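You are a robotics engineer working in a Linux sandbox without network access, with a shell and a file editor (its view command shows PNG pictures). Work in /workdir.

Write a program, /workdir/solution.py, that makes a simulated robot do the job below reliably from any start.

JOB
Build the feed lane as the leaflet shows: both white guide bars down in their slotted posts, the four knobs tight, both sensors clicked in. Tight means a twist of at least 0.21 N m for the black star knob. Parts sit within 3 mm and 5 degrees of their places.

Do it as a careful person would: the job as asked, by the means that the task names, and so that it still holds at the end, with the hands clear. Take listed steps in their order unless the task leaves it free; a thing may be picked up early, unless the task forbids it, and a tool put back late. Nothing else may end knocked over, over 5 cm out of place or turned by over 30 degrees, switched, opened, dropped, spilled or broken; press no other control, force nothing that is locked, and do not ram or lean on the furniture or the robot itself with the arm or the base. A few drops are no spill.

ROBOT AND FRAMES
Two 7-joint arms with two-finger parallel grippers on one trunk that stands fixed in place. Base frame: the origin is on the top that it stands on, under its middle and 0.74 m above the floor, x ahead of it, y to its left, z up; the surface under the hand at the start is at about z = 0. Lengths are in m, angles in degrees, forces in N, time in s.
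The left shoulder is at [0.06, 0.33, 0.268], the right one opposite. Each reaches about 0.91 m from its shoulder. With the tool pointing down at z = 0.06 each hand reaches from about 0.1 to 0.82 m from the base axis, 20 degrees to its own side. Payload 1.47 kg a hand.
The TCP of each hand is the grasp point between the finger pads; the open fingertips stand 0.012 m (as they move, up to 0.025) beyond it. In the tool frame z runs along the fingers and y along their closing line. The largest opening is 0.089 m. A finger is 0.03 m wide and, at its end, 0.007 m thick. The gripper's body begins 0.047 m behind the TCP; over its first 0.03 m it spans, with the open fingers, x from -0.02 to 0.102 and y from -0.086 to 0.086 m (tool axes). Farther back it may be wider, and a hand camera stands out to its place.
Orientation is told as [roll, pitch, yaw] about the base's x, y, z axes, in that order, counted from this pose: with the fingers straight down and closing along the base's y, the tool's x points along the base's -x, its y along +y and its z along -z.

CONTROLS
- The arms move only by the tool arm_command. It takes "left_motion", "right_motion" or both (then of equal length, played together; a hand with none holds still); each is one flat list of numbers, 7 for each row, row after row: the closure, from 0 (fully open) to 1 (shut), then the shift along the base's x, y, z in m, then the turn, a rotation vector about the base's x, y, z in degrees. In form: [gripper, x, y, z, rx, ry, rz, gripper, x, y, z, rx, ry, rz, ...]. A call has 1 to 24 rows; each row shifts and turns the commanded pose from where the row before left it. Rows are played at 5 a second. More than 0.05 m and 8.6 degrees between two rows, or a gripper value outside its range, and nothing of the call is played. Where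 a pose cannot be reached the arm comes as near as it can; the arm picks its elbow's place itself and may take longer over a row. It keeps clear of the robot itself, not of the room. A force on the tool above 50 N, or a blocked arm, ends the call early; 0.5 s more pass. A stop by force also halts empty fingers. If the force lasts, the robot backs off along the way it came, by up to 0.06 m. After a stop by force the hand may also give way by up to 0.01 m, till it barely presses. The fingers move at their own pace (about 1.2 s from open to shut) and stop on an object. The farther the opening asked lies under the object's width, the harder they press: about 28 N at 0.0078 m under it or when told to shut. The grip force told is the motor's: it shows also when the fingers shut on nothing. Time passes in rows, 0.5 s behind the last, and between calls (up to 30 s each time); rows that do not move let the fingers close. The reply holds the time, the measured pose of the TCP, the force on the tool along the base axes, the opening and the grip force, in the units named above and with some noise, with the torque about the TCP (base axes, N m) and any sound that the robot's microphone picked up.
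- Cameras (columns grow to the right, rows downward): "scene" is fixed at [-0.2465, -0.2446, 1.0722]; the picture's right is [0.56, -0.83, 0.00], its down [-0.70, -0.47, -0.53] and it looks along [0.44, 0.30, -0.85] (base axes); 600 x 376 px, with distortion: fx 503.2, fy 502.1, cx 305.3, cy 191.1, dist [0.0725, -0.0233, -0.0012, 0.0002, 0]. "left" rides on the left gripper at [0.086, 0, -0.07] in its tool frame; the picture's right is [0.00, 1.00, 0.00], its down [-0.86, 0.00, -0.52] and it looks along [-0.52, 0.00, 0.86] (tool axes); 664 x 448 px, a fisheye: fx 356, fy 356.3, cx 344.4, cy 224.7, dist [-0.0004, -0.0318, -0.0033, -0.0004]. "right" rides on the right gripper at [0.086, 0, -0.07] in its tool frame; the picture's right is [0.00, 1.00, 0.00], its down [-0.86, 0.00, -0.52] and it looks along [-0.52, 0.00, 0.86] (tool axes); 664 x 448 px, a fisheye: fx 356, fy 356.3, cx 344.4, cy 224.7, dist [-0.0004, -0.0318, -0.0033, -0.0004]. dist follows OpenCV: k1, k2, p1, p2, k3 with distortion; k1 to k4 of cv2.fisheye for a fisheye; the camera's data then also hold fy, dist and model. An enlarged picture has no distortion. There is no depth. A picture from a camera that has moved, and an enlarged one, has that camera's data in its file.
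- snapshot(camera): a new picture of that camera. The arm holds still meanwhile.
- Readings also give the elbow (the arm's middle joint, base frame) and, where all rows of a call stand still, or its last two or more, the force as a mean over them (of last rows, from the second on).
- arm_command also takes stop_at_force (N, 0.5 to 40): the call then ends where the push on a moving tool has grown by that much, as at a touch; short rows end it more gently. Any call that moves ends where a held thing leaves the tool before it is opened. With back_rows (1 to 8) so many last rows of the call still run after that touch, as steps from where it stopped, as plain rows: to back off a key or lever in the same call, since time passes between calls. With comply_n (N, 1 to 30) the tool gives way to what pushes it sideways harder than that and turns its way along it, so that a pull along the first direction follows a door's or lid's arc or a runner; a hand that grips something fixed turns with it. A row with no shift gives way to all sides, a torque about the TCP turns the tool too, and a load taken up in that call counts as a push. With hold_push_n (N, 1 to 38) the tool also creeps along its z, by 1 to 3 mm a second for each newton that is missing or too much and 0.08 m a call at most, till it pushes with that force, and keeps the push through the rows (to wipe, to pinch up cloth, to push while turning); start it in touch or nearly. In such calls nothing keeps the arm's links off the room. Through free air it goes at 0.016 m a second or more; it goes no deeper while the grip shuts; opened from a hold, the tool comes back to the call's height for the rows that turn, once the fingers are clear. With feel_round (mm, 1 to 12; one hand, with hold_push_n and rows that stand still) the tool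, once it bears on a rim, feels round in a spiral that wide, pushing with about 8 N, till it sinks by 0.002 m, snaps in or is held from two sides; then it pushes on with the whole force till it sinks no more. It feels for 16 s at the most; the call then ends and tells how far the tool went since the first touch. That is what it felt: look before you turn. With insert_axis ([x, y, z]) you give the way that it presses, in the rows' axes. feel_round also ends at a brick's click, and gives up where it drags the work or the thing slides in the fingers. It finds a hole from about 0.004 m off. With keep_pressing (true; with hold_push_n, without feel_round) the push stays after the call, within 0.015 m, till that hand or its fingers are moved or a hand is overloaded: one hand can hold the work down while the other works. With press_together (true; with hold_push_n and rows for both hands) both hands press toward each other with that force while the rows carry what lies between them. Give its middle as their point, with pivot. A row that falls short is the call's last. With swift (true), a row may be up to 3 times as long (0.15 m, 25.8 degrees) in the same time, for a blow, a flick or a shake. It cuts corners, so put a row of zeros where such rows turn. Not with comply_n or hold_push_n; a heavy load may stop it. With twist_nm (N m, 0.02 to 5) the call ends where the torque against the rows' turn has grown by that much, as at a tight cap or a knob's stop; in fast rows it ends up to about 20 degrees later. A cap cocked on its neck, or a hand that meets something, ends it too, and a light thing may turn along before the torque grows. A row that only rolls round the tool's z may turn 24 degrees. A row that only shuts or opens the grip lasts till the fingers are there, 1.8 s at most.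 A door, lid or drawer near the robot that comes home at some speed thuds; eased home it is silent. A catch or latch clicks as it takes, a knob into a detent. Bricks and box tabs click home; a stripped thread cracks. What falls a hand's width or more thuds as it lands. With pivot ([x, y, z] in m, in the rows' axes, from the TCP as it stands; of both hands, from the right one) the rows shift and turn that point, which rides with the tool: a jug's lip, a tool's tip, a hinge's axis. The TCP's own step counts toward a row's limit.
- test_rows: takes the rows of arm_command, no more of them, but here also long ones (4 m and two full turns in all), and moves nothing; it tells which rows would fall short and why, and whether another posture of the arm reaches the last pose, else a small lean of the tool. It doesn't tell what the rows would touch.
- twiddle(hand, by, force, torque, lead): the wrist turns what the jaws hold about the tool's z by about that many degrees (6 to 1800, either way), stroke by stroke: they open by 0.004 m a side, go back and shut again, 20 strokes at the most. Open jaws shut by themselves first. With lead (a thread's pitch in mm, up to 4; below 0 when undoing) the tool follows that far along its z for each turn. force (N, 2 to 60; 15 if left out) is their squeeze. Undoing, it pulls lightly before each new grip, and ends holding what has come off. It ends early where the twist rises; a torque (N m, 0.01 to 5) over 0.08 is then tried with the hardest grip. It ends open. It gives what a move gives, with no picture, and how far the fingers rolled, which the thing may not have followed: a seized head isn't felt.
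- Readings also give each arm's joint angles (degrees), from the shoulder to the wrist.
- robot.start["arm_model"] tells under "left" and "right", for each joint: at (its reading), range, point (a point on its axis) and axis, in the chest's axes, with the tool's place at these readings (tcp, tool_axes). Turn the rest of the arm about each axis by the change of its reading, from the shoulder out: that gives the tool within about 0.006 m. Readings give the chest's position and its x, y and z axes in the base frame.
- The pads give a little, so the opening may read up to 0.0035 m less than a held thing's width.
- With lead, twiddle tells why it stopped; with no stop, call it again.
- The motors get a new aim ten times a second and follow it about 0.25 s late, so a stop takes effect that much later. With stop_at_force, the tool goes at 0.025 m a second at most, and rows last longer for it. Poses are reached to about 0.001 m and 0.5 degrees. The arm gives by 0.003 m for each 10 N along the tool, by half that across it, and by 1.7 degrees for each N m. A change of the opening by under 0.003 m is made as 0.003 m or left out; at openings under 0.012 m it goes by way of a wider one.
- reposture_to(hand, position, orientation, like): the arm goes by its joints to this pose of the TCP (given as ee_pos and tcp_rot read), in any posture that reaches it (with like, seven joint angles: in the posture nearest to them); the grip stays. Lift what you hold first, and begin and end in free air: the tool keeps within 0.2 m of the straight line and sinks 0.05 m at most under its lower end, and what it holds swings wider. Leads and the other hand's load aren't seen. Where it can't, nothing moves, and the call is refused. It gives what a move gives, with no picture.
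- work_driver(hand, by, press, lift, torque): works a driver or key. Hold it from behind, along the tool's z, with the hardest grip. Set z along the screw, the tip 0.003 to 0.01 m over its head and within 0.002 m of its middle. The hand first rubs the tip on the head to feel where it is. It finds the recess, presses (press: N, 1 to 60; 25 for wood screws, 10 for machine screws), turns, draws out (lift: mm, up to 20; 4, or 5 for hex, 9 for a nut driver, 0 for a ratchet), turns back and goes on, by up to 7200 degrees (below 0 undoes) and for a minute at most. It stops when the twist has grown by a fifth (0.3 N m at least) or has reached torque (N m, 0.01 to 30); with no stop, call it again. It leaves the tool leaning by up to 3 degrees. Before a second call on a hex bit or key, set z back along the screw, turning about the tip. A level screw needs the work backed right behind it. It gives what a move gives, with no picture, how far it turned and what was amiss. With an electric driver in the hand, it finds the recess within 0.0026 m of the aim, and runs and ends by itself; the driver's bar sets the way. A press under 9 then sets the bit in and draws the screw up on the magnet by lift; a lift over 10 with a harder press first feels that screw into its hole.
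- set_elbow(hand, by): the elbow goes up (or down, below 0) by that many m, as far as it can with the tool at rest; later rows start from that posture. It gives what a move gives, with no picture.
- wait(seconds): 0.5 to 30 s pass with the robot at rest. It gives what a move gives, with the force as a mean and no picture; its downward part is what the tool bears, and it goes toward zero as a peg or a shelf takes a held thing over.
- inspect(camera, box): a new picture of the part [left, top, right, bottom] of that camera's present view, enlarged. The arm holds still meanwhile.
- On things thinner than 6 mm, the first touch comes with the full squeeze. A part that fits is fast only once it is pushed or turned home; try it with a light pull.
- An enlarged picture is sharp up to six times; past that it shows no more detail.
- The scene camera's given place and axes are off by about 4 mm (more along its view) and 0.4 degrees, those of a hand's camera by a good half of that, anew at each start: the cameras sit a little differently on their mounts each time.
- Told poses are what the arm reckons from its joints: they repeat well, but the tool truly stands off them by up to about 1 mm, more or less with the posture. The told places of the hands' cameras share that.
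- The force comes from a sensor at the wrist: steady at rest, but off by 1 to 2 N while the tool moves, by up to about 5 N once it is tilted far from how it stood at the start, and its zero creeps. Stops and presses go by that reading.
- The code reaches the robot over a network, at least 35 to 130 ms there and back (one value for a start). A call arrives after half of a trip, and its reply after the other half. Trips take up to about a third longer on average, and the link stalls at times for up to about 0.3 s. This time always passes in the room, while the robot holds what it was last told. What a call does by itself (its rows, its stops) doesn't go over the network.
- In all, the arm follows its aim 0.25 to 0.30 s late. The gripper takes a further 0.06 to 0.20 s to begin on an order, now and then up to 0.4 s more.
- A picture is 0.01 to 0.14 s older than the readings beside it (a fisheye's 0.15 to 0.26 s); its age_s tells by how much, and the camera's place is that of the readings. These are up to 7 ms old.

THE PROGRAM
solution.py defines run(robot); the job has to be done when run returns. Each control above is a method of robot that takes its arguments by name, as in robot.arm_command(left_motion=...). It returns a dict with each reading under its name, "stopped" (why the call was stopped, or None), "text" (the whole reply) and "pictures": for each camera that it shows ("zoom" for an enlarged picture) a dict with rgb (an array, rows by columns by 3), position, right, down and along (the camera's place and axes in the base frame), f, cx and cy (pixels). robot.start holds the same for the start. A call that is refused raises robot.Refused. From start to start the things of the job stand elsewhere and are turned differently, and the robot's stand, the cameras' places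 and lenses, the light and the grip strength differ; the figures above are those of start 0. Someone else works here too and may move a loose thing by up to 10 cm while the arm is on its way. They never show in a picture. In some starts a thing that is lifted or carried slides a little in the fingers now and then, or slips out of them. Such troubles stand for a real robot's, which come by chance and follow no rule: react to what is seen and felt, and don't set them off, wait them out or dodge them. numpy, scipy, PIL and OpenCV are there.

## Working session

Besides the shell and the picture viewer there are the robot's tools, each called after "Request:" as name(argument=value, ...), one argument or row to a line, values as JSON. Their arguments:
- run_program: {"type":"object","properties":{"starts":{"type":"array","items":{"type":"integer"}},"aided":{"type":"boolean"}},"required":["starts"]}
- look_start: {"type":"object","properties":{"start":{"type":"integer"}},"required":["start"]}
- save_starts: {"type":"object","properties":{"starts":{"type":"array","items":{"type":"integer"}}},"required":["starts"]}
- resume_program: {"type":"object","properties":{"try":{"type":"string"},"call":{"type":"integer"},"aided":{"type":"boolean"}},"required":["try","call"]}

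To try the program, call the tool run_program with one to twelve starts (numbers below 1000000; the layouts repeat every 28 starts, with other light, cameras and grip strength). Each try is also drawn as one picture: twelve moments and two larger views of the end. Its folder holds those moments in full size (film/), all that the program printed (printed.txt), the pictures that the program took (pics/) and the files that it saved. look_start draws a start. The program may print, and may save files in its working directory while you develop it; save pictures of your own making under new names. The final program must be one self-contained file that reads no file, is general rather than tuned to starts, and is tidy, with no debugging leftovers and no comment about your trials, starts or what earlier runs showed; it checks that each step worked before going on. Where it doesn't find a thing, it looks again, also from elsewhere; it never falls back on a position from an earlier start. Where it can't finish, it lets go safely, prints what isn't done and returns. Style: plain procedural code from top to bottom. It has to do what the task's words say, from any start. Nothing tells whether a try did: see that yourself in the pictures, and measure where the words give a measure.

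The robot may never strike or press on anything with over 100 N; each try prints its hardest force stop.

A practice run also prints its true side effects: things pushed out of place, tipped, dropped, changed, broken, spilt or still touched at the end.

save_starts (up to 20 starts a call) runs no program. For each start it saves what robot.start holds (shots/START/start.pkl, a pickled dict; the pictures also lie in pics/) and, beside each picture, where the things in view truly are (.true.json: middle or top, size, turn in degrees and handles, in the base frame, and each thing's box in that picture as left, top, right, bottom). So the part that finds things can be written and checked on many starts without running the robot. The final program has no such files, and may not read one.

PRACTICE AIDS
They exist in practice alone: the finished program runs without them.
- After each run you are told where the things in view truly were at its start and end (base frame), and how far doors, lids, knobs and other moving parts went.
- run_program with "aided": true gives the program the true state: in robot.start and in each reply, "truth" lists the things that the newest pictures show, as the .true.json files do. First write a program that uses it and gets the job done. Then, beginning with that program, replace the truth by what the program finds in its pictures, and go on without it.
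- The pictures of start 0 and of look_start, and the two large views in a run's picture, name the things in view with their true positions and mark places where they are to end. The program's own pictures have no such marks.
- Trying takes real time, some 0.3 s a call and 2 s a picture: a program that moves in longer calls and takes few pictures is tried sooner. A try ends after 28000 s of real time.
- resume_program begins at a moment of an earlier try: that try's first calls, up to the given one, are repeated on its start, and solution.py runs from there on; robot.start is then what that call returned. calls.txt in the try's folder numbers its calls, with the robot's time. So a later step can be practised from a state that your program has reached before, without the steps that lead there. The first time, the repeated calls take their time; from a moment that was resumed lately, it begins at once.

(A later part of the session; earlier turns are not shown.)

```bash
cd /workdir; cat src/a_geom.py src/b_arm.py src/c_move.py
```

```text
"""Builds the feed lane: finds the plate and the parts with the hand cameras, then fits
strips, stop block, posts, guide bars, bridges, knobs and sensors in the leaflet's order."""
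from contextlib import suppress
from itertools import islice, product
from types import SimpleNamespace

import cv2
import numpy as np
from scipy.optimize import least_squares
from scipy.spatial.transform import Rotation

HANDS = ("left", "right")
cell = SimpleNamespace()        # the robot, its last reply and all that is known about the bench
inv, norm = np.linalg.inv, np.linalg.norm


# ------------------------------------------------------------------ poses (4 x 4 matrices)

def pose(shift=(0, 0, 0), turn=(0, 0, 0)):
    """A pose from a shift (m) and a rotation vector (degrees)."""
    T = np.eye(4)
    T[:3, :3] = Rotation.from_rotvec(turn, degrees=True).as_matrix()
    T[:3, 3] = shift
    return T


def flat(x=0.0, y=0.0, z=0.0, yaw=0.0):
    return pose((x, y, z), (0, 0, yaw))


def yaw_of(T):
    return np.degrees(np.arctan2(T[1, 0], T[0, 0]))


def carry(T, points):
    return np.asarray(points) @ T[:3, :3].T + T[:3, 3]


def turn_between(A, B):
    """The rotation vector (base axes, degrees) that turns A into B."""
    return Rotation.from_matrix(B[:3, :3] @ A[:3, :3].T).as_rotvec(degrees=True)


def apart(A, B):
    return norm(B[:3, 3] - A[:3, 3]), norm(turn_between(A, B))


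def nudged(T, shift=(0, 0, 0), turn=(0, 0, 0)):
    """T shifted along, and turned on the spot about, the base axes."""
    N = pose(turn=turn) @ T
    N[:3, 3] = T[:3, 3] + shift
    return N


def raised(T, height):
    return nudged(T, (0, 0, height))


def between(A, B, step, angle):
    """Poses on the straight way from A (left out) to B."""
    shift, turn = B[:3, 3] - A[:3, 3], turn_between(A, B)
    n = int(max(1, np.ceil(norm(shift) / step), np.ceil(norm(turn) / angle)))
    return [nudged(A, shift * k / n, turn * k / n) for k in range(1, n + 1)]


def unit(v):
    return v / np.maximum(norm(v, axis=-1, keepdims=True), 1e-12)


DOWN = pose(turn=(0, 180, 0))   # the tool at orientation [0, 0, 0]


# ------------------------------------------------------------------ the robot's shape

# Capsules (link, end, end, radius) with all joints at zero; x, inward, z from the shoulder.
ARM_CAPSULES = [
    (0, (0, 0, -0.218), (0, 0, -0.2), 0.074),
    (0, (0, 0, -0.265), (0, 0, -0.11), 0.06),
    (0, (0, 0, -0.11), (0, 0, 0), 0.05),
    (2, (0, 0.03, 0), (0, 0.076, 0), 0.048),
    (2, (0, 0.076, 0), (0, 0.076, 0.105), 0.048),
    (2, (0, 0.076, 0.105), (0, 0, 0.11), 0.047),
    (2, (0, 0, 0.11), (0, 0, 0.19), 0.046),
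    (3, (0, 0, 0.19), (0.025, 0.028, 0.27), 0.045),
    (3, (0.0525, 0.028, 0.293), (0.0525, -0.03, 0.293), 0.044),
    (4, (0.0525, -0.075, 0.293), (-0.025, -0.072, 0.375), 0.042),
    (4, (-0.025, -0.072, 0.375), (-0.025, 0, 0.38), 0.042),
    (4, (-0.025, 0, 0.38), (-0.025, 0, 0.48), 0.041),
    (5, (-0.025, 0, 0.48), (-0.025, -0.06, 0.56), 0.034),
    (5, (-0.025, -0.06, 0.59), (-0.025, -0.055, 0.6355), 0.036),
    (6, (-0.025, 0, 0.6355), (-0.101, 0, 0.66), 0.041),
    (6, (-0.101, 0, 0.645), (-0.101, 0, 0.725), 0.040)]
# The camera mast between the arms, in the base frame.
MAST_CAPSULES = [((0, 0, 0), (0, 0, 0.02), 0.054), ((0, 0, 0.05), (0, 0, 0.08), 0.036),
                 *(((0.02, y, 0.102), (0.064, y, 0.102), 0.012) for y in (-0.017, 0, 0.017)),
                 ((-0.085, 0, 0.105), (0, 0, 0.102), 0.033), ((0, 0, 0.12), (-0.16, 0, 0.73), 0.022),
                 ((-0.16, 0, 0.73), (-0.16, 0, 0.85), 0.022), ((-0.13, -0.04, 0.84), (-0.13, 0.04, 0.84), 0.055)]
# The gripper's housing and camera as spheres (x, y, z, radius) in the tool frame.
HOUSING = np.array([(0, 0, -0.128, 0.041), (0, 0.016, -0.097, 0.035), (0, -0.016, -0.097, 0.035),
                    (0, -0.033, -0.067, 0.023), (0, -0.011, -0.067, 0.023), (0, 0.011, -0.067, 0.023),
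                    (0, 0.033, -0.067, 0.023), (-0.038, 0, -0.105, 0.025), (0.06, 0, -0.105, 0.013),
                    (0.089, 0, -0.077, 0.021)])
FULL_GAP, KNUCKLE = 0.0888, 0.016
PAIRS_APART = {0: 4, 2: 5, 3: 6, 4: 7}      # link: the first later link that can meet it


def beads(a, b, radius):
    points = np.linspace(a, b, int(np.ceil(norm(np.subtract(a, b)) / (0.8 * radius))) + 1)
    return np.c_[points, np.full(len(points), radius)]


def tip_reach(gap):
    """How far the fingertips stand beyond the TCP; the fingers swing on 55 mm links."""
    return np.sqrt(0.055 ** 2 - (gap / 2 - 0.009) ** 2) - 0.0302


def finger_spheres(gap):
    tip = tip_reach(gap)
    rows = [(x, r, back, r) for back, r, xs in ((0.0035, 0.0035, (-0.012, -0.004, 0.004, 0.012)),
                                                (0.011, 0.0066, (-0.009, 0, 0.009)),
                                                (0.019, 0.007, (-0.009, 0, 0.009)),
                                                (0.031, 0.0095, (-0.007, 0.007)),
                                                (0.045, 0.013, (-0.004, 0.004))) for x in xs]
    rows += [(0, 0.024, 0.062, KNUCKLE), (0, 0.024, 0.083, KNUCKLE)]
    return np.array([(x, side * (gap / 2 + out), tip - back, r) for x, out, back, r in rows for side in (-1, 1)])


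def build_arm(hand):
    """Joint axes, tool and body spheres of one arm, with all joints turned back to zero."""
    told = cell.robot.start["arm_model"][hand]
    chest = np.array(cell.robot.start["chest position"])
    T, points, axes = np.eye(4), [], []
    for point, axis, angle in zip(told["point"] + chest, unit(np.array(told["axis"])), told["at"]):
        points.append(carry(T, point))
        axes.append(T[:3, :3] @ axis)
        T = T @ pose(point, -angle * axis) @ pose(-point)
    tool = pose(told["tcp"] + chest)
    tool[:3, :3] = Rotation.from_matrix(np.array(told["tool_axes"]).T).as_matrix()
    mirror = np.array([1, -np.sign(points[0][1]), 1])
    groups = [(link, beads(points[0] + mirror * a, points[0] + mirror * b, r)) for link, a, b, r in ARM_CAPSULES]
    return SimpleNamespace(points=np.array(points), axes=np.array(axes), tool=T @ tool,
                           limits=np.array(told["range"], float), spheres=np.vstack([s for _, s in groups]),
                           links=np.concatenate([[link] * len(s) for link, s in groups]))


def link_poses(hand, Q):
    """How each link has moved from its zero place, for postures Q (n x 7, degrees)."""
    arm, a = cell.arms[hand], np.radians(Q)[..., None, None]
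    K = np.cross(np.eye(3), arm.axes[:, None])
    steps = np.tile(np.eye(4), (len(Q), 8, 1, 1))
    R = np.eye(3) + np.sin(a) * K + (1 - np.cos(a)) * (K @ K)
    steps[:, 1:, :3, :3] = R
    steps[:, 1:, :3, 3] = arm.points - (R @ arm.points[..., None])[..., 0]
    for k in range(2, 8):
        steps[:, k] = steps[:, k - 1] @ steps[:, k]
    return steps


def tool_poses(hand, Q):
    return link_poses(hand, np.atleast_2d(Q))[:, 7] @ cell.arms[hand].tool


def step_toward(hand, Q, T, damping):
    """One least-norm step of postures Q toward tool pose T, and the error before it."""
    arm, links = cell.arms[hand], link_poses(hand, Q)
    tool = links[:, 7] @ arm.tool
    axes = (links[:, :7, :3, :3] @ arm.axes[..., None])[..., 0]
    points = (links[:, :7, :3, :3] @ arm.points[..., None])[..., 0] + links[:, :7, :3, 3]
    J = np.concatenate([np.cross(axes, tool[:, None, :3, 3] - points), 0.3 * axes], axis=2)
    error = np.c_[T[:3, 3] - tool[:, :3, 3],
                  0.3 * Rotation.from_matrix(T[:3, :3] @ tool[:, :3, :3].transpose(0, 2, 1)).as_rotvec()]
    pull = np.linalg.solve(J.transpose(0, 2, 1) @ J + damping ** 2 * np.eye(6), error[..., None])
    step = np.degrees((J @ pull)[..., 0])
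    return step / np.maximum(1, np.abs(step).max(axis=1, keepdims=True) / 25), norm(error, axis=1)


def postures_for(hand, T, count):
    """Postures that reach tool pose T: from the present one and from scattered ones."""
    arm = cell.arms[hand]
    low, high = arm.limits[:, 0] + 5, arm.limits[:, 1] - 5
    reach = T[:3, 3] - arm.points[0]
    facing = np.degrees(np.arctan2(reach[1], reach[0])) * arm.axes[0, 2]
    Q = np.array([facing, -10, 0, 115, 0, 70, 0]) + cell.rng.normal(size=(count, 7)) * (35, 30, 35, 25, 25, 25, 90)
    Q[count // 2:] = cell.rng.uniform((-175, -100, -175, 60, -175, -60, -175), (175, 60, 175, 175, 175, 120, 175),
                                      (count - count // 2, 7))
    Q[0] = joints(hand)
    for damping in [0.05] * 16 + [0.01] * 14:
        step, error = step_toward(hand, Q, T, damping)
        Q += step
        Q[:, ::2] = (Q[:, ::2] + 180) % 360 - 180
        Q[:, 1::2] = np.clip(Q[:, 1::2], low[1::2], high[1::2])
    return Q[(error < 5e-4) & (Q >= low).all(axis=1) & (Q <= high).all(axis=1) & (Q[:, 3] > 30)]


def follow(hand, Q, poses):
    """The postures that the arm takes along straight moves through the poses (steps x n x 7),
    and for which of the starting postures Q that goes smoothly."""
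    limits = cell.arms[hand].limits
    way, smooth = [Q], np.ones(len(Q), bool)
    for A, B in zip(poses, poses[1:]):
        for T in between(A, B, 0.012, 6):
            before = Q
            for _ in range(2):
                step, error = step_toward(hand, Q, T, 0.004)
                Q = Q + step
            smooth &= (error < 0.002) & (np.abs(Q - before).max(axis=1) < 14) & (Q[:, 3] > 29)
            smooth &= ((Q > limits[:, 0] + 3) & (Q < limits[:, 1] - 3)).all(axis=1)
            way.append(Q)
    return np.array(way), smooth


def hand_spheres(gap, load=None):
    """The gripper, and what it holds, as spheres in the tool frame."""
    return np.vstack([HOUSING, finger_spheres(gap)] + ([] if load is None else [load]))


def guarded(gripper):
    """The gripper's radii as the robot's guard against touching itself takes them: with thicker knuckles."""
    return gripper[:, 3] + 0.01 * (gripper[:, 3] == KNUCKLE)


def body_spheres(hand, Q, gripper):
    """Middles (n x spheres x 3), radii and link numbers of the whole arm in postures Q."""
    arm, links = cell.arms[hand], link_poses(hand, Q)
    local = np.vstack([arm.spheres[:, :3], carry(arm.tool, gripper[:, :3])])
    owner = np.r_[arm.links, np.full(len(gripper), 7)]
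    middles = np.empty((len(Q), len(local), 3))
    for k in np.unique(owner):
        middles[:, owner == k] = local[owner == k] @ links[:, k, :3, :3].transpose(0, 2, 1) + links[:, k, None, :3, 3]
    return middles, np.r_[arm.spheres[:, 3], gripper[:, 3]], owner


def present_spheres(hand, loaded=True):
    gripper = present_gripper(hand) if loaded else hand_spheres(finger_gap(hand))
    middles, radii, owner = body_spheres(hand, joints(hand)[None], gripper)
    return np.c_[middles[0], radii], owner


def sphere_gap(A, ra, B, rb):
    squared = (A ** 2).sum(-1)[..., :, None] + (B ** 2).sum(-1)[..., None, :] - 2 * A @ np.swapaxes(B, -1, -2)
    return (np.sqrt(np.maximum(squared, 0)) - ra[:, None] - rb).min(axis=(-1, -2))


def box_gaps(points, boxes):
    """Signed distance from each point to the nearest of the boxes, each a (pose, half sizes)."""
    gaps = np.full(points.shape[:-1], 1.0)
    for T, half in boxes:
        near = np.abs(points[..., 2] - T[2, 3]) < np.abs(T[2, :3]) @ half + 0.12
        if near.any():
            d = np.abs((points[near] - T[:3, 3]) @ T[:3, :3]) - half
            gaps[near] = np.minimum(gaps[near], norm(np.maximum(d, 0), axis=-1) + np.minimum(d.max(axis=-1), 0))
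    return gaps


def room_gaps(points, boxes):
    """Distance to the walls, the bench top and the boxes."""
    return np.minimum.reduce([cell.wall_x - points[..., 0], points[..., 1] - cell.wall_y, points[..., 2],
                              box_gaps(points, boxes)])


def clearances(hand, Q, gripper, boxes, others):
    """Room to spare in postures Q: of the links and of the hand to the surroundings, and of both
    to the robot itself. `others` are the spheres of the mast and the other arm."""
    middles, radii, owner = body_spheres(hand, Q, gripper)
    free = room_gaps(middles, boxes) - radii
    moving, radii = owner > 0, np.r_[radii[owner < 7], guarded(gripper)]
    own = [sphere_gap(middles[:, moving], radii[moving], others[:, :3], others[:, 3])]
    for link, later in PAIRS_APART.items():
        own.append(sphere_gap(middles[:, owner == link], radii[owner == link],
                              middles[:, owner >= later], radii[owner >= later]))
    return free[:, moving & (owner < 7)].min(axis=1), free[:, owner == 7].min(axis=1), np.min(own, axis=0)


# ------------------------------------------------------------------ moving

LINK_ROOM, SELF_ROOM, TRAVEL_ROOM = 0.018, 0.012, 0.02
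# For each joint: the range in which the arm works easily, and how many degrees outside it count as one unit of cost.
EASY = np.array([(-130, 130, 15), (-55, 55, 12), (-90, 90, 60), (35, 162, 6), (-80, 80, 30), (20, 120, 12), (-160, 160, 10)])
PARKINGS = np.array([(0, -20, 0, 105, 0, 95, 0), (-45, -20, 0, 105, 0, 95, 0), (-85, -20, 0, 105, 0, 95, 0),
                     (0, -25, 0, 60, 0, 100, 0), (20, -20, -20, 40, 0, 60, 0), (60, -18, -60, 35, 0, 30, 0),
                     (90, -40, 0, 45, 0, 45, 0), (100, 15, 70, 40, 0, 45, 0), (160, 25, 0, 50, 0, 60, 0)], float)


class Trouble(Exception):
    """A step did not go as planned."""


class Refusal(Trouble):
    """A move could not be made, but nothing was touched."""


class Impasse(Exception):
    """The job cannot go on."""


def other(hand):
    return HANDS[hand == "left"]


def joints(hand):
    return np.array(cell.reply[hand + "_joint angles"], float)


def tcp(hand):
    T = pose(cell.reply[hand + "_ee_pos"])
    T[:3, :3] = Rotation.from_euler("xyz", cell.reply[hand + "_tcp_rot"], degrees=True).as_matrix() @ DOWN[:3, :3]
    return T


def finger_gap(hand):
    return cell.reply[hand + "_finger_gap"]


def force(hand):
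    return np.array(cell.reply.get(hand + "_mean force", cell.reply[hand + "_wrist_force"]), float)


def torque(hand):
    return np.array(cell.reply[hand + "_torque"], float)


def call(control, **arguments):
    """Runs a control that gives readings, and tells why it was stopped, if it was."""
    try:
        cell.reply = getattr(cell.robot, control)(**arguments)
    except cell.robot.Refused as refusal:
        raise Refusal(f"{control} was refused: {refusal}") from None
    cell.heard += cell.reply.get("heard", "")
    return cell.reply["stopped"]


def rows_through(hand, poses, step, angle):
    rows, A = [], cell.aim[hand]
    for B in poses:
        for T in between(A, B, step, angle):
            rows.append([cell.closure[hand], *(T[:3, 3] - A[:3, 3]), *turn_between(A, T)])
            A = T
    return rows


def play(hand, rows, **options):
    """Plays rows, keeps track of the commanded pose, and tells why they were stopped, if they were."""
    for first in range(0, len(rows), 24):
        batch, aim = np.array(rows[first:first + 24]), cell.aim[hand]
        stopped = call("arm_command", **{hand + "_motion": batch.ravel().tolist()}, **options)
        for row in batch:
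            aim = nudged(aim, row[1:4], row[4:])
        now = tcp(hand)
        trust = 0.75 if not stopped and apart(aim, now)[0] < 0.0015 and "hold_push_n" not in options else 0
        cell.aim[hand] = nudged(now, trust * (aim[:3, 3] - now[:3, 3]), trust * turn_between(now, aim))
        if stopped:
            return stopped
    return None


def still(hand, count=1):
    return [[cell.closure[hand], 0, 0, 0, 0, 0, 0]] * count


def glide(hand, *poses, step=0.03, slack=0.006):
    """Straight moves through free air."""
    stopped = play(hand, rows_through(hand, poses, step, 8) + still(hand))
    if stopped or apart(tcp(hand), poses[-1])[0] > slack:
        log("SHORT", joints(hand), (tcp(hand) - poses[-1])[:3, 3] * 1000, force(hand), extras())  # dbg
        raise Trouble(stopped or "the arm fell short of its aim")


def set_gap(hand, gap):
    cell.closure[hand] = float(np.clip(1 - gap / FULL_GAP, 0, 1))
    play(hand, still(hand))


def other_spheres(hand, movable=False):
    """The mast and the other arm; of an arm that may yet make way, only its column."""
    spheres, owner = present_spheres(other(hand))
    spheres[:, 3] += 0.005
    return np.vstack([cell.mast, spheres[owner == 0] if movable else spheres])


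def awkwardness(Q):
    return (np.maximum(np.maximum(EASY[:, 0] - Q, Q - EASY[:, 1]), 0) / EASY[:, 2]).sum(axis=-1)


def ways_along(hand, Q, move, others, slack=0.0):
    """The clear ways (n x steps x 7) through a move's poses that begin at postures Q, and the cost of each."""
    gripper = hand_spheres(move.gap)
    ways, smooth = follow(hand, Q, move.poses)
    ways = ways[:, smooth].transpose(1, 0, 2)
    if not len(ways):
        return ways, np.zeros(0)
    links, _, own = (c.reshape(len(ways), -1).min(axis=1)
                     for c in clearances(hand, ways.reshape(-1, 7), gripper, move.boxes, others))
    cost = awkwardness(ways).max(axis=1) + 40 * np.maximum(0.06 - links, 0) + 12 * np.maximum(1 - own / 0.045, 0) ** 2
    clear = (links > LINK_ROOM - slack) & (own > SELF_ROOM - slack / 2)
    return ways[clear], cost[clear]


def plan_route(hand, move, near=None):
    """The best postures for a move: straight stretches through its poses with the fingers at its gap,
    clear of its boxes. None if there are none."""
    gripper, others = hand_spheres(move.gap), other_spheres(hand, movable=True)
    middles = np.array([carry(T, gripper[:, :3]) for T in move.poses])
    if (room_gaps(middles, move.boxes) - gripper[:, 3]).min() < 0.0005 or wrist_reach(hand, move).max() > 0.72:
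        return None
    Q = postures_for(hand, move.poses[0], 48)
    if len(Q):
        links, _, own = clearances(hand, Q, gripper, move.boxes, others)
        Q = Q[(links > LINK_ROOM) & (own > SELF_ROOM)]
    ways, costs = ways_along(hand, Q, move, others) if len(Q) else ((), ())
    if not len(ways):
        return None
    effort = np.abs(ways[:, 0] - (joints(hand) if near is None else near)) @ (1, 1, 1, 1, 1.5, 1, 0.3) / 150
    best = np.argmin(costs + effort + np.abs(ways[:, 0, [2, 4]]).sum(axis=1) / 150)
    return SimpleNamespace(hand=hand, move=move, way=ways[best], cost=costs[best])


def wrist_reach(hand, move):
    return norm([carry(T, (0, 0, -0.247)) - cell.arms[hand].points[0] for T in move.poses], axis=1)


def joint_line(a, b):
    return np.linspace(a, b, int(np.abs((b - a) * (1, 1, 1, 1, 0.7, 0.7, 0.5)).max() / 2.5) + 2)


def plan_travel(hand, goal, detour):
    """A clear way by the joints to posture `goal`: straight, else by two trees that grow together."""
    start, gripper, boxes, others = joints(hand), present_gripper(hand), travel_boxes(), other_spheres(hand)
    ends = np.array([start, goal])
    at_ends = np.array(clearances(hand, ends, gripper, boxes, others)) - 0.003
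    wanted = np.array([[LINK_ROOM + 0.008], [TRAVEL_ROOM], [SELF_ROOM + 0.017]])
    if at_ends[2, 1] < 0:
        raise Refusal("the robot is in its own way")
    slant = np.degrees(np.arccos(np.clip(-tool_poses(hand, ends)[:, 2, 2], -1, 1))).max()
    most_slant = slant + 50 if cell.held[hand] else 181

    def clear(Q):
        from_ends = np.abs(Q[:, None] - ends).max(axis=2)
        needed = np.minimum(wanted, (at_ends[:, None] + 0.001 * from_ends).min(axis=2))
        upright = -tool_poses(hand, Q)[:, 2, 2] > np.cos(np.radians(min(most_slant, 180))) - 1e-6
        return (np.array(clearances(hand, Q, gripper, boxes, others)) >= needed).all(axis=0) & upright

    def grow(tree, target):
        nearest = min(range(len(tree)), key=lambda k: norm((tree[k][0] - target)[:6]))
        line = joint_line(tree[nearest][0], target)
        good = int(np.cumprod(clear(line)).sum())
        if good == len(line) or good > 4:
            tree.append((line[-1] if good == len(line) else line[good - 3], nearest))
        return good == len(line)

    def branch(tree):
        k, way = len(tree) - 1, []
        while k is not None:
            way.append(tree[k][0])
            k = tree[k][1]
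        return way

    trees, limits = ([(start, None)], [(goal, None)]), cell.arms[hand].limits - (-6, 6)
    limits[3, 0] = 32
    for _ in range(40 if detour else 1):
        corners = [np.clip((start + goal) / 2 + cell.rng.normal(size=7) * 25, *limits.T)] * detour + [goal]
        if all(clear(joint_line(a, b)).all() for a, b in zip([start] + corners, corners)):
            return corners
    for attempt in range(700):
        a, b = trees[attempt % 2], trees[1 - attempt % 2]
        sample = start + cell.rng.uniform() * (goal - start) + cell.rng.normal(size=7) * min(12 + attempt / 3, 70)
        size = len(a)
        grow(a, np.clip(sample, *limits.T))
        if len(a) > size and grow(b, a[-1][0]):
            way = branch(trees[0])[::-1] + branch(trees[1])[1:]
            break
    else:
        raise Refusal("no clear way for the arm")
    for _ in range(2):
        points = np.vstack([way[0]] + [np.linspace(p, q, 5)[1:] for p, q in zip(way, way[1:])])
        k, way = 0, [points[0]]
        while k < len(points) - 1:
            k = next(j for j in range(len(points) - 1, k, -1)
                     if j == k + 1 or clear(joint_line(points[k], points[j])).all())
            way.append(points[k])
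        way.reverse()
    return way[1:]


def reposture(hand, posture):
    T = tool_poses(hand, posture)[0]
    angles = Rotation.from_matrix(T[:3, :3] @ DOWN[:3, :3].T).as_euler("xyz", degrees=True)
    stopped = call("reposture_to", hand=hand, position=T[:3, 3].tolist(), orientation=angles.tolist(),
                   like=posture.tolist())
    cell.aim[hand] = tcp(hand) if stopped else T
    if stopped:
        raise Trouble(stopped)


def go_by_joints(hand, corners, stride):
    """Follows a planned way in short legs, for as long as the arm keeps to it."""
    for corner in corners:
        start = joints(hand)
        legs = int(np.abs((corner - start) * (1, 1, 1, 1, 0.7, 0.7, 0.35)).max() / stride) + 1
        for posture in np.linspace(start, corner, legs + 1)[1:]:
            before = joints(hand)  # dbg
            try:
                reposture(hand, posture)
            except Refusal:
                log("REFUSED", hand, joints(hand), posture, joints(other(hand)))  # dbg
                return
            if posture_error(hand, posture) > 0.04:
                log("STRAYED", hand, before, posture, joints(hand), posture_error(hand, posture))  # dbg
                return


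def travel(hand, goal, good_enough):
    """Takes the tool to where a posture has it, until the posture that the arm ends in is good enough.
    Where the robot does not follow the plan, it goes by other ways and in shorter legs."""
    for attempt in range(5):
        go_by_joints(hand, plan_travel(hand, goal, detour=attempt > 1), 25 if attempt else 50)
        distance, angle = apart(tcp(hand), tool_poses(hand, goal)[0])
        if distance < 0.005 and angle < 3 and good_enough():
            return
        log("again", hand, goal, joints(hand), distance, angle)  # dbg
    raise Refusal("the arm did not take the planned posture")


def posture_error(hand, posture):
    """How far any part of the arm is from where that posture would have it."""
    middles = body_spheres(hand, np.array([joints(hand), posture]), HOUSING)[0]
    return norm(middles[0] - middles[1], axis=1).max()


def make_way(hand, way, sight):
    """Parks the other arm if it stands near the postures that this one is about to take, or in its sight."""
    idle, gripper = other(hand), present_gripper(hand)
    middles, radii, owner = body_spheres(hand, np.vstack([joint_line(joints(hand), way[0])[::3], way[::2]]), gripper)
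    swept, radii = middles[:, owner > 0].reshape(-1, 3), np.tile(radii[owner > 0], len(middles))
    swept, radii = np.vstack([swept, sight[:, :3]]), np.r_[radii, sight[:, 3] - 0.04]
    Q = np.vstack([joints(idle), PARKINGS])
    Q[:, 6] = Q[0, 6]
    parked, sizes, owner = body_spheres(idle, Q, present_gripper(idle))
    room = np.array([sphere_gap(p[owner > 0], sizes[owner > 0], swept, radii) for p in parked])
    cost = np.abs(Q - Q[0]).sum(axis=1) / 200 - 100 * np.minimum(room, 0.06)
    spare = np.min(clearances(idle, Q[1:], present_gripper(idle), travel_boxes(), other_spheres(idle)), axis=0)
    for posture in [Q[k] for k in np.argsort(cost) if cost[k] < cost[0] and spare[k - 1] > 0.028][:3]:
        with suppress(Refusal):
            travel(idle, posture, lambda: posture_error(idle, posture) < 0.08)
            return


def go_to(route, sight=np.zeros((0, 4))):
    """Brings the arm to the beginning of a route, in a posture from which it can follow it."""
    hand = route.hand
    cell.trying = hand, route.move.tool
    if not cell.held[hand] and finger_gap(hand) > route.move.gap + 0.003:
        set_gap(hand, route.move.gap)
    make_way(hand, route.way, sight)
    travel(hand, route.way[0], lambda: len(ways_along(hand, joints(hand)[None], route.move, other_spheres(hand), 0.006)[0]))
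    rows = rows_through(hand, route.move.poses[1:], 0.12, 45)
    verdict = rows and cell.robot.test_rows(**{hand + "_motion": np.ravel(rows).tolist()})["text"]
    if verdict and "fall short" in verdict:
        log("TEST", joints(hand), route.move.tool[:3, 3], verdict)  # dbg
        raise Trouble("the arm cannot make the planned move")
```

```bash
cd /workdir; cat src/g_parts.py; cat src/d_models.py
```

```text
# ------------------------------------------------------------------ keeping track of the parts

COUNTS = {"bar": 2, "strip": 2, "bridge": 2, "block": 1, "holder": 1, "post": 4, "sensor": 2, "knob": 4}
# The least colour score and edge support at which a thing counts as seen.
BELIEF = {"bar": (0.55, 0.55), "strip": (0.6, 0.55), "bridge": (0.5, 0.5), "block": (0.5, 0.45),
          "holder": (0.6, 0.46), "post": (0.5, 0.38), "sensor": (0.65, 0.1), "knob": (0.72, 0.25)}
LAYER = 0.16        # nothing on the bench but the leaflet is higher


def held_by(part):
    return next((hand for hand in HANDS if cell.held[hand] is part), None)


def place_of(part):
    return tcp(held_by(part)) @ part.grip if held_by(part) else part.pose


def known_things(*without):
    return [(PLATE, cell.plate), (LEAFLET, cell.leaflet)] + \
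        [(SHAPES[part.kind], place_of(part)) for part in cell.parts if not any(part is w for w in without)]


def obstacles(without=None):
    return cell.fixed + [(part.pose, SHAPES[part.kind].half) for part in cell.parts
                         if part is not without and not held_by(part)]


def travel_boxes():
    return [cell.fixed[0], box((-0.3, -2, 0), (1, 2, LAYER))]


def corners_of(kind, T):
    return carry(T, BOX_CORNERS * SHAPES[kind].half)


def filling(kind):
    """Spheres that fill a thing, in its own frame."""
    half = SHAPES[kind].half
    radius = half.min()
    steps = [np.linspace(radius - h, h - radius, int(np.ceil((h - radius) / radius)) + 1) for h in half]
    points = np.stack(np.meshgrid(*steps), axis=-1).reshape(-1, 3)
    return np.c_[points, np.full(len(points), radius)]


def load_spheres(kind, grip):
    spheres = filling(kind)
    return np.c_[carry(grip, spheres[:, :3]), spheres[:, 3]]


def present_gripper(hand):
    part = cell.held[hand]
    return hand_spheres(finger_gap(hand), load_spheres(part.kind, part.grip) if part else None)


def room_for(kind, T, boxes):
    """The gap between a thing at pose T and the nearest of the boxes."""
    spheres = filling(kind)
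    return (box_gaps(carry(T, spheres[:, :3]), boxes) - spheres[:, 3]).min()


def loose(kind=None):
    return [part for part in cell.parts if part.seat is None and not held_by(part) and kind in (None, part.kind)]


def forget(part):
    """Drops a part from what is known; the next search begins where it was."""
    cell.lost[part.kind], cell.lost_at = place_of(part), place_of(part)[:2, 3] - cell.plate[:2, 3]
    cell.parts = [p for p in cell.parts if p is not part]
    cell.held = {hand: None if held is part else held for hand, held in cell.held.items()}


def rest_spread(kind, T, slack):
    """How far a resting thing's pose may be from the expected one; what has fallen on the plate may lie askew."""
    lift, tilt = (0.004, 4) if over_plate(T[:3, 3]) else (0.0008, 1.5) if fallen(kind, T) else (0.0005, 0.2)
    return slack, slack, lift, tilt, tilt, 1 + 30 * slack / SHAPES[kind].span


def candidates(picture, kind, closer=None):
    """The things of one kind that the picture shows and that are not known yet."""
    form, things = SHAPES[kind], known_things()
    slack = 0.002 + 0.003 * picture.pose[2, 3]
    for found in suggestions(picture, kind, things):
        best, fits = max(score for score, _ in found), []
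        for score, T in found:
            # The plate's pockets shine like a fallen post.
            least = 0.72 if kind == "post" and (fallen(kind, T) or over_plate(T[:3, 3])) else BELIEF[kind][0]
            if score > max(best - 0.3 if kind == "sensor" else best - 0.2, least):
                fit = refit(form, seated_in_holder(kind, T, picture), [closer or picture], things, rest_spread(kind, T, slack), 12)
                fit.score = score
                boxes = [(p.pose, SHAPES[p.kind].half) for p in loose() if (kind, p.kind) != ("sensor", "holder")]
                most_doubt, most_overlap = (0.002, 0.008) if over_plate(T[:3, 3]) else (0.0012, 0.004)
                if fit.support > BELIEF[kind][1] and max(fit.doubt[:2]) < most_doubt and \
                        room_for(kind, fit.pose, boxes + cell.fixed) > -most_overlap:
                    fits.append(fit)
        if fits:
            fit = max(fits, key=lambda fit: fit.support + 0.5 * fit.score)
            fit.pose = as_toppled(kind, fit.pose)
            yield fit


def as_toppled(kind, T):
    """Of the poses in which a fallen post or block looks the same, the one with its top away from where it was lost."""
    if kind == "knob" or not fallen(kind, T):
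        return T
    away = T[:3, 3] - carry(cell.lost[kind], (0, 0, -0.05))
    return max((T @ pose(turn=(turn, 0, 0)) for turn in range(0, 360, 180 if kind == "post" else 90)),
               key=lambda A: A[:2, 2] @ away[:2])


def seated_in_holder(kind, T, picture):
    """A sensor that stands in the holder is higher than on the bench, so nearer to the camera."""
    for holder in loose("holder") if kind == "sensor" and T[2, 2] > 0.9 else ():
        if room_for(kind, T, [(holder.pose, SHAPES["holder"].half)]) < -0.013:
            toward = picture.pose[:3, 3] - carry(T, (0, 0, 0.02))
            return nudged(T, toward / toward[2] * 0.005)
    return T


def notice(picture):
    """Adds the things that are new in the picture."""
    for kind in COUNTS:
        for fit in candidates(picture, kind):
            log("new", kind, fit.pose[:3, 3], fit.score, fit.support)  # dbg
            doubtful = kind == "sensor" or kind in cell.lost and (SHAPES[kind].falls or over_plate(fit.pose[:3, 3]))
            cell.parts.append(SimpleNamespace(kind=kind, pose=fit.pose, seat=None, fast=False, sure=not doubtful))


def make_sure(part):
    """Looks straight down on a part whose way of lying a far view does not tell."""
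    def middle(T):
        return outline_points(part.kind, T)[1].mean(axis=0)

    picture = view_from_above(middle(part.pose), 0.3)
    forget(part)
    if picture:
        around = max(SHAPES[part.kind].span, 0.05) * BOX_CORNERS[:4] * (1, 1, 0)
        for fit in candidates(picture, part.kind, enlargement(picture.hand, middle(part.pose) + around)):
            if norm((middle(fit.pose) - middle(part.pose))[:2]) < 0.05:
                log("sure", part.kind, fit.pose[:3, 3], fit.pose[:3, 2], fit.score, fit.support)  # dbg
                cell.parts.append(SimpleNamespace(kind=part.kind, pose=fit.pose, seat=None, fast=False, sure=True))
        notice(picture)


def missing():
    return [kind for kind, count in COUNTS.items() if sum(part.kind == kind for part in cell.parts) < count]


def survey(wanted, everywhere=True):
    """Looks where a thing was lost, then over the whole bench, then again from other places,
    until all things of the wanted kinds are known."""
    first = [(0.18, 0.15), (0.25, 0.42), (0.05, 0.42), (-0.12, 0.42), (-0.12, 0.15),
             (-0.12, -0.15), (0.18, -0.15), (0.25, -0.42), (0.05, -0.42), (-0.12, -0.42)]
    further = [(x, side * y) for side in (1, -1) for y in (0.0, 0.28, 0.55) for x in (0.3, 0.12, -0.03, -0.2)]
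    views = [] if cell.lost_at is None else [(*cell.lost_at, 0.4)] + [(*(cell.lost_at + 0.08 * c), 0.34) for c in CORNERS]
    views += [(*p, 0.48) for p in first if everywhere] + [(*p, 0.34) for p in further if everywhere]
    for view in views + [None]:
        for part in loose():
            if not part.sure and part.kind in wanted and not (view and set(missing()) & set(wanted)):
                make_sure(part)
        if not view or not set(missing()) & set(wanted):
            break
        picture = view_from_above(carry(cell.plate, (*view[:2], 0)), view[2])
        if picture:
            keep([picture], "survey", "plate", cell.plate)  # dbg
            notice(picture)
    cell.lost, cell.lost_at = {kind: T for kind, T in cell.lost.items() if kind in missing()}, None


def calibrate():
    """Finds how each hand's camera sits on its mount by looking at the plate from several sides."""
    for hand, side in zip(HANDS, (1, -1)):
        pictures = []
        for y, yaw in ((0.13, -70), (0.13, 70), (0.0, 0), (-0.13, 0)):
            point = carry(cell.plate, (0, side * y, PLATE_TOP))
            if aim_camera(hand, point, 0.33, yaws_near(yaw)[:5]):
                around = np.vstack([BOX_CORNERS[:4] * (0.085, 0.08, 0), BOX_CORNERS[4:] * (0.055, 0.04, 0.13)])
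                pictures.append(enlargement(hand, point + around))
        cell.mount[hand], plate, used = solve_mount(pictures)
        log("mount", hand, cell.mount[hand][:3, 3] * 1000, plate[:3, 3], used)  # dbg
        if used < 2:
            raise Trouble(f"the {hand} camera could not be calibrated")
        set_plate(plate)


# ------------------------------------------------------------------ the things' shapes

def rectangle(x, y, half_x, half_y):
    return np.array([(-1, -1), (1, -1), (1, 1), (-1, 1)]) * (half_x, half_y) + (x, y)


def circle(x, y, radius, lobes=0.0):
    angles = np.linspace(0, 2 * np.pi, 36, endpoint=False)
    return (radius + lobes * np.cos(6 * angles))[:, None] * np.c_[np.cos(angles), np.sin(angles)] + (x, y)


def edge(a, b):
    """Samples along an edge: place, step to the next sample, and a normal that stays zero
    for an edge which is seen from every side."""
    count = int(norm(np.subtract(b, a)) / 0.00203) + 1
    step = np.subtract(b, a) / count
    return np.c_[a + (np.arange(count)[:, None] + 0.5) * step, np.tile(step, (count, 1)), np.zeros((count, 3))]


def rim(outline, z):
    return np.vstack([edge((*a, z), (*b, z)) for a, b in zip(outline, np.roll(outline, -1, axis=0))])


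def uprights(outline, low, high):
    return np.vstack([edge((*corner, low), (*corner, high)) for corner in outline])


def flanks(x, y, radius, low, high):
    """The two lines that outline a cylinder; they are moved out to its sides for each view."""
    lines = [edge((x, y, low), (x, y, high)) for _ in range(2)]
    lines[0][:, 6], lines[1][:, 6] = radius, -radius
    return np.vstack(lines)


def prism(outline, low, high):
    """A convex solid as planes (normal, offset), slightly shrunk so as not to hide its own edges."""
    normals = unit((np.roll(outline, -1, axis=0) - outline) @ [[0, -1], [1, 0]])
    planes = np.c_[normals, np.zeros(len(outline)), (normals * outline).sum(axis=1)]
    return np.vstack([planes, (0, 0, 1, high), (0, 0, -1, -low)]) - (0, 0, 0, 0.0001)


def cuboid(half):
    outline = rectangle(0, 0, *half[:2])
    return [rim(outline, half[2]), rim(outline, -half[2]), uprights(outline, -half[2], half[2])], \
           [prism(outline, -half[2], half[2])]


def shape(half, colour, edges, solids, rests=None, falls=(), spins=None):
    """`rests` are the poses in which it lies about, `falls` those in which it may also land; a round thing
    has `spins`, the turns about its z that are worth trying."""
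    edges = np.vstack(edges)
    return SimpleNamespace(half=np.array(half), colour=colour, edges=edges, solids=solids, spins=spins,
                           rests=rests or [flat(z=half[2])], falls=list(falls), span=norm(edges[:, :3], axis=1).max() + 0.015)


def lying(height, turn):
    return pose((0, 0, height), turn)


PLATE_TOP, POCKET_FLOOR, BAR_TOP, STUD_TOP = 0.016, 0.011, 0.114, 0.145
CORNERS = rectangle(0, 0, 1, 1)
STUDS = CORNERS * (0.052, 0.166)


def plate_shape():
    outlines = [rectangle(*c, 0.0178, 0.0208) for c in CORNERS * (0.052, 0.159)]
    outlines += [rectangle(x, 0, 0.0098, 0.1208) for x in (-0.02, 0.02)]
    outlines += [rectangle(0, -0.165, 0.0278, 0.0118), rectangle(0, 0, 0.0819, 0.1999)]
    edges = [rim(o, PLATE_TOP) for o in outlines] + [rim(circle(*c, 0.0047), 0.0189) for c in CORNERS * (0.073, 0.191)]
    for c in STUDS:
        edges += [rim(circle(*c, 0.003), STUD_TOP), flanks(*c, 0.004, 0.127, STUD_TOP - 0.001)]
    solids = [prism(circle(*c, 0.0039)[::3], 0, STUD_TOP - 0.001) for c in STUDS] + [prism(outlines[-1], 0, PLATE_TOP)]
    return shape((0.082, 0.2, PLATE_TOP), "dark", edges, solids, rests=[flat()])


def post_shape(side=0.0132, back=0.0075):
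    outline = np.array([(-0.02, -0.017), (0.02, -0.017), (0.02, -side), (back, -side), (back, side), (0.02, side),
                        (0.02, 0.017), (-0.02, 0.017)])
    edges = [rim(o, z) for o in (outline, circle(-0.007, 0, 0.0048)) for z in (-0.0525, 0.0525)]
    walls = [rectangle((back - 0.02) / 2, 0, (back + 0.02) / 2, 0.017)]
    walls += [rectangle(0, s * (0.017 + side) / 2, 0.02, (0.017 - side) / 2) for s in (-1, 1)]
    return shape((0.02, 0.017, 0.0525), "light", edges + [uprights(outline, -0.0525, 0.0525)],
                 [prism(o, -0.0525, 0.0525) for o in walls],
                 falls=[lying(0.02, (0, 90, 0)), lying(0.02, (0, -90, 0)), lying(0.017, (90, 0, 0))])


def knob_shape(hub=0.0103):
    edges = [rim(circle(0, 0, 0.01385, 0.0008), 0.012), rim(circle(0, 0, 0.005)[::6], 0.012)]
    edges += [rim(circle(0, 0, 0.0157, 0.0008), z) for z in (0.0098, -0.0027)] + [flanks(0, 0, 0.0162, -0.0027, 0.0098)]
    edges += [rim(circle(0, 0, r), -0.012) for r in (hub, 0.0045)] + [flanks(0, 0, hub, -0.012, -0.005)]
    solids = [prism(circle(0, 0, 0.0162)[::6], -0.0027, 0.0098), prism(circle(0, 0, 0.0146)[::6], -0.0027, 0.012),
              prism(circle(0, 0, hub)[::2], -0.012, 0)]
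    return shape((0.0155, 0.0155, 0.012), "dark", edges, solids, spins=(0, 20, 40),
                 falls=[lying(0.014, (90, 0, 0)), lying(0.0143, (65, 0, 0)), lying(0.012, (180, 0, 0))])


def sensor_shape():
    steps = ((0.009, -0.0262, -0.003), (0.013, -0.003, 0.002), (0.0105, 0.002, 0.0262))
    edges = [e for r, low, high in steps[1:]        # the stem mirrors its surroundings and shows no true edges
             for e in (rim(circle(0, 0, r), low), rim(circle(0, 0, r), high), flanks(0, 0, r, low, high))]
    return shape((0.013, 0.013, 0.027), "orange", edges, [prism(circle(0, 0, r)[::2], low, high) for r, low, high in steps],
                 rests=[flat(z=0.027), lying(0.013, (0, 90, 0))], spins=(0,))


def box_shape(half, colour, holes=(), falls=()):
    """A box, with holes (x, y, radius) that go through it from the top."""
    edges, solids = cuboid(half)
    return shape(half, colour, edges + [rim(circle(*h), z) for h in holes for z in (-half[2], half[2])], solids, falls=falls)


PLATE = plate_shape()
LEAFLET = box_shape((0.07, 0.222, 0.158), None)
FINGER = box_shape((0.017, 0.007, 0.031), None)
SHAPES = {"plate": PLATE, "post": post_shape(), "knob": knob_shape(), "sensor": sensor_shape(),
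          "strip": box_shape((0.12, 0.009, 0.008), "green"), "bar": box_shape((0.1495, 0.0108, 0.049), "light"),
          "block": box_shape((0.0108, 0.0268, 0.0273), "red", falls=[lying(0.011, (0, 90, 0))]),
          "bridge": box_shape((0.022, 0.07, 0.006), "blue", [(0, -0.052, 0.0048), (0, 0.052, 0.0048), (0, 0, 0.0096)]),
          "holder": box_shape((0.046, 0.019, 0.0145), "grey", [(-0.025, 0, 0.01), (0.025, 0, 0.01)])}
```

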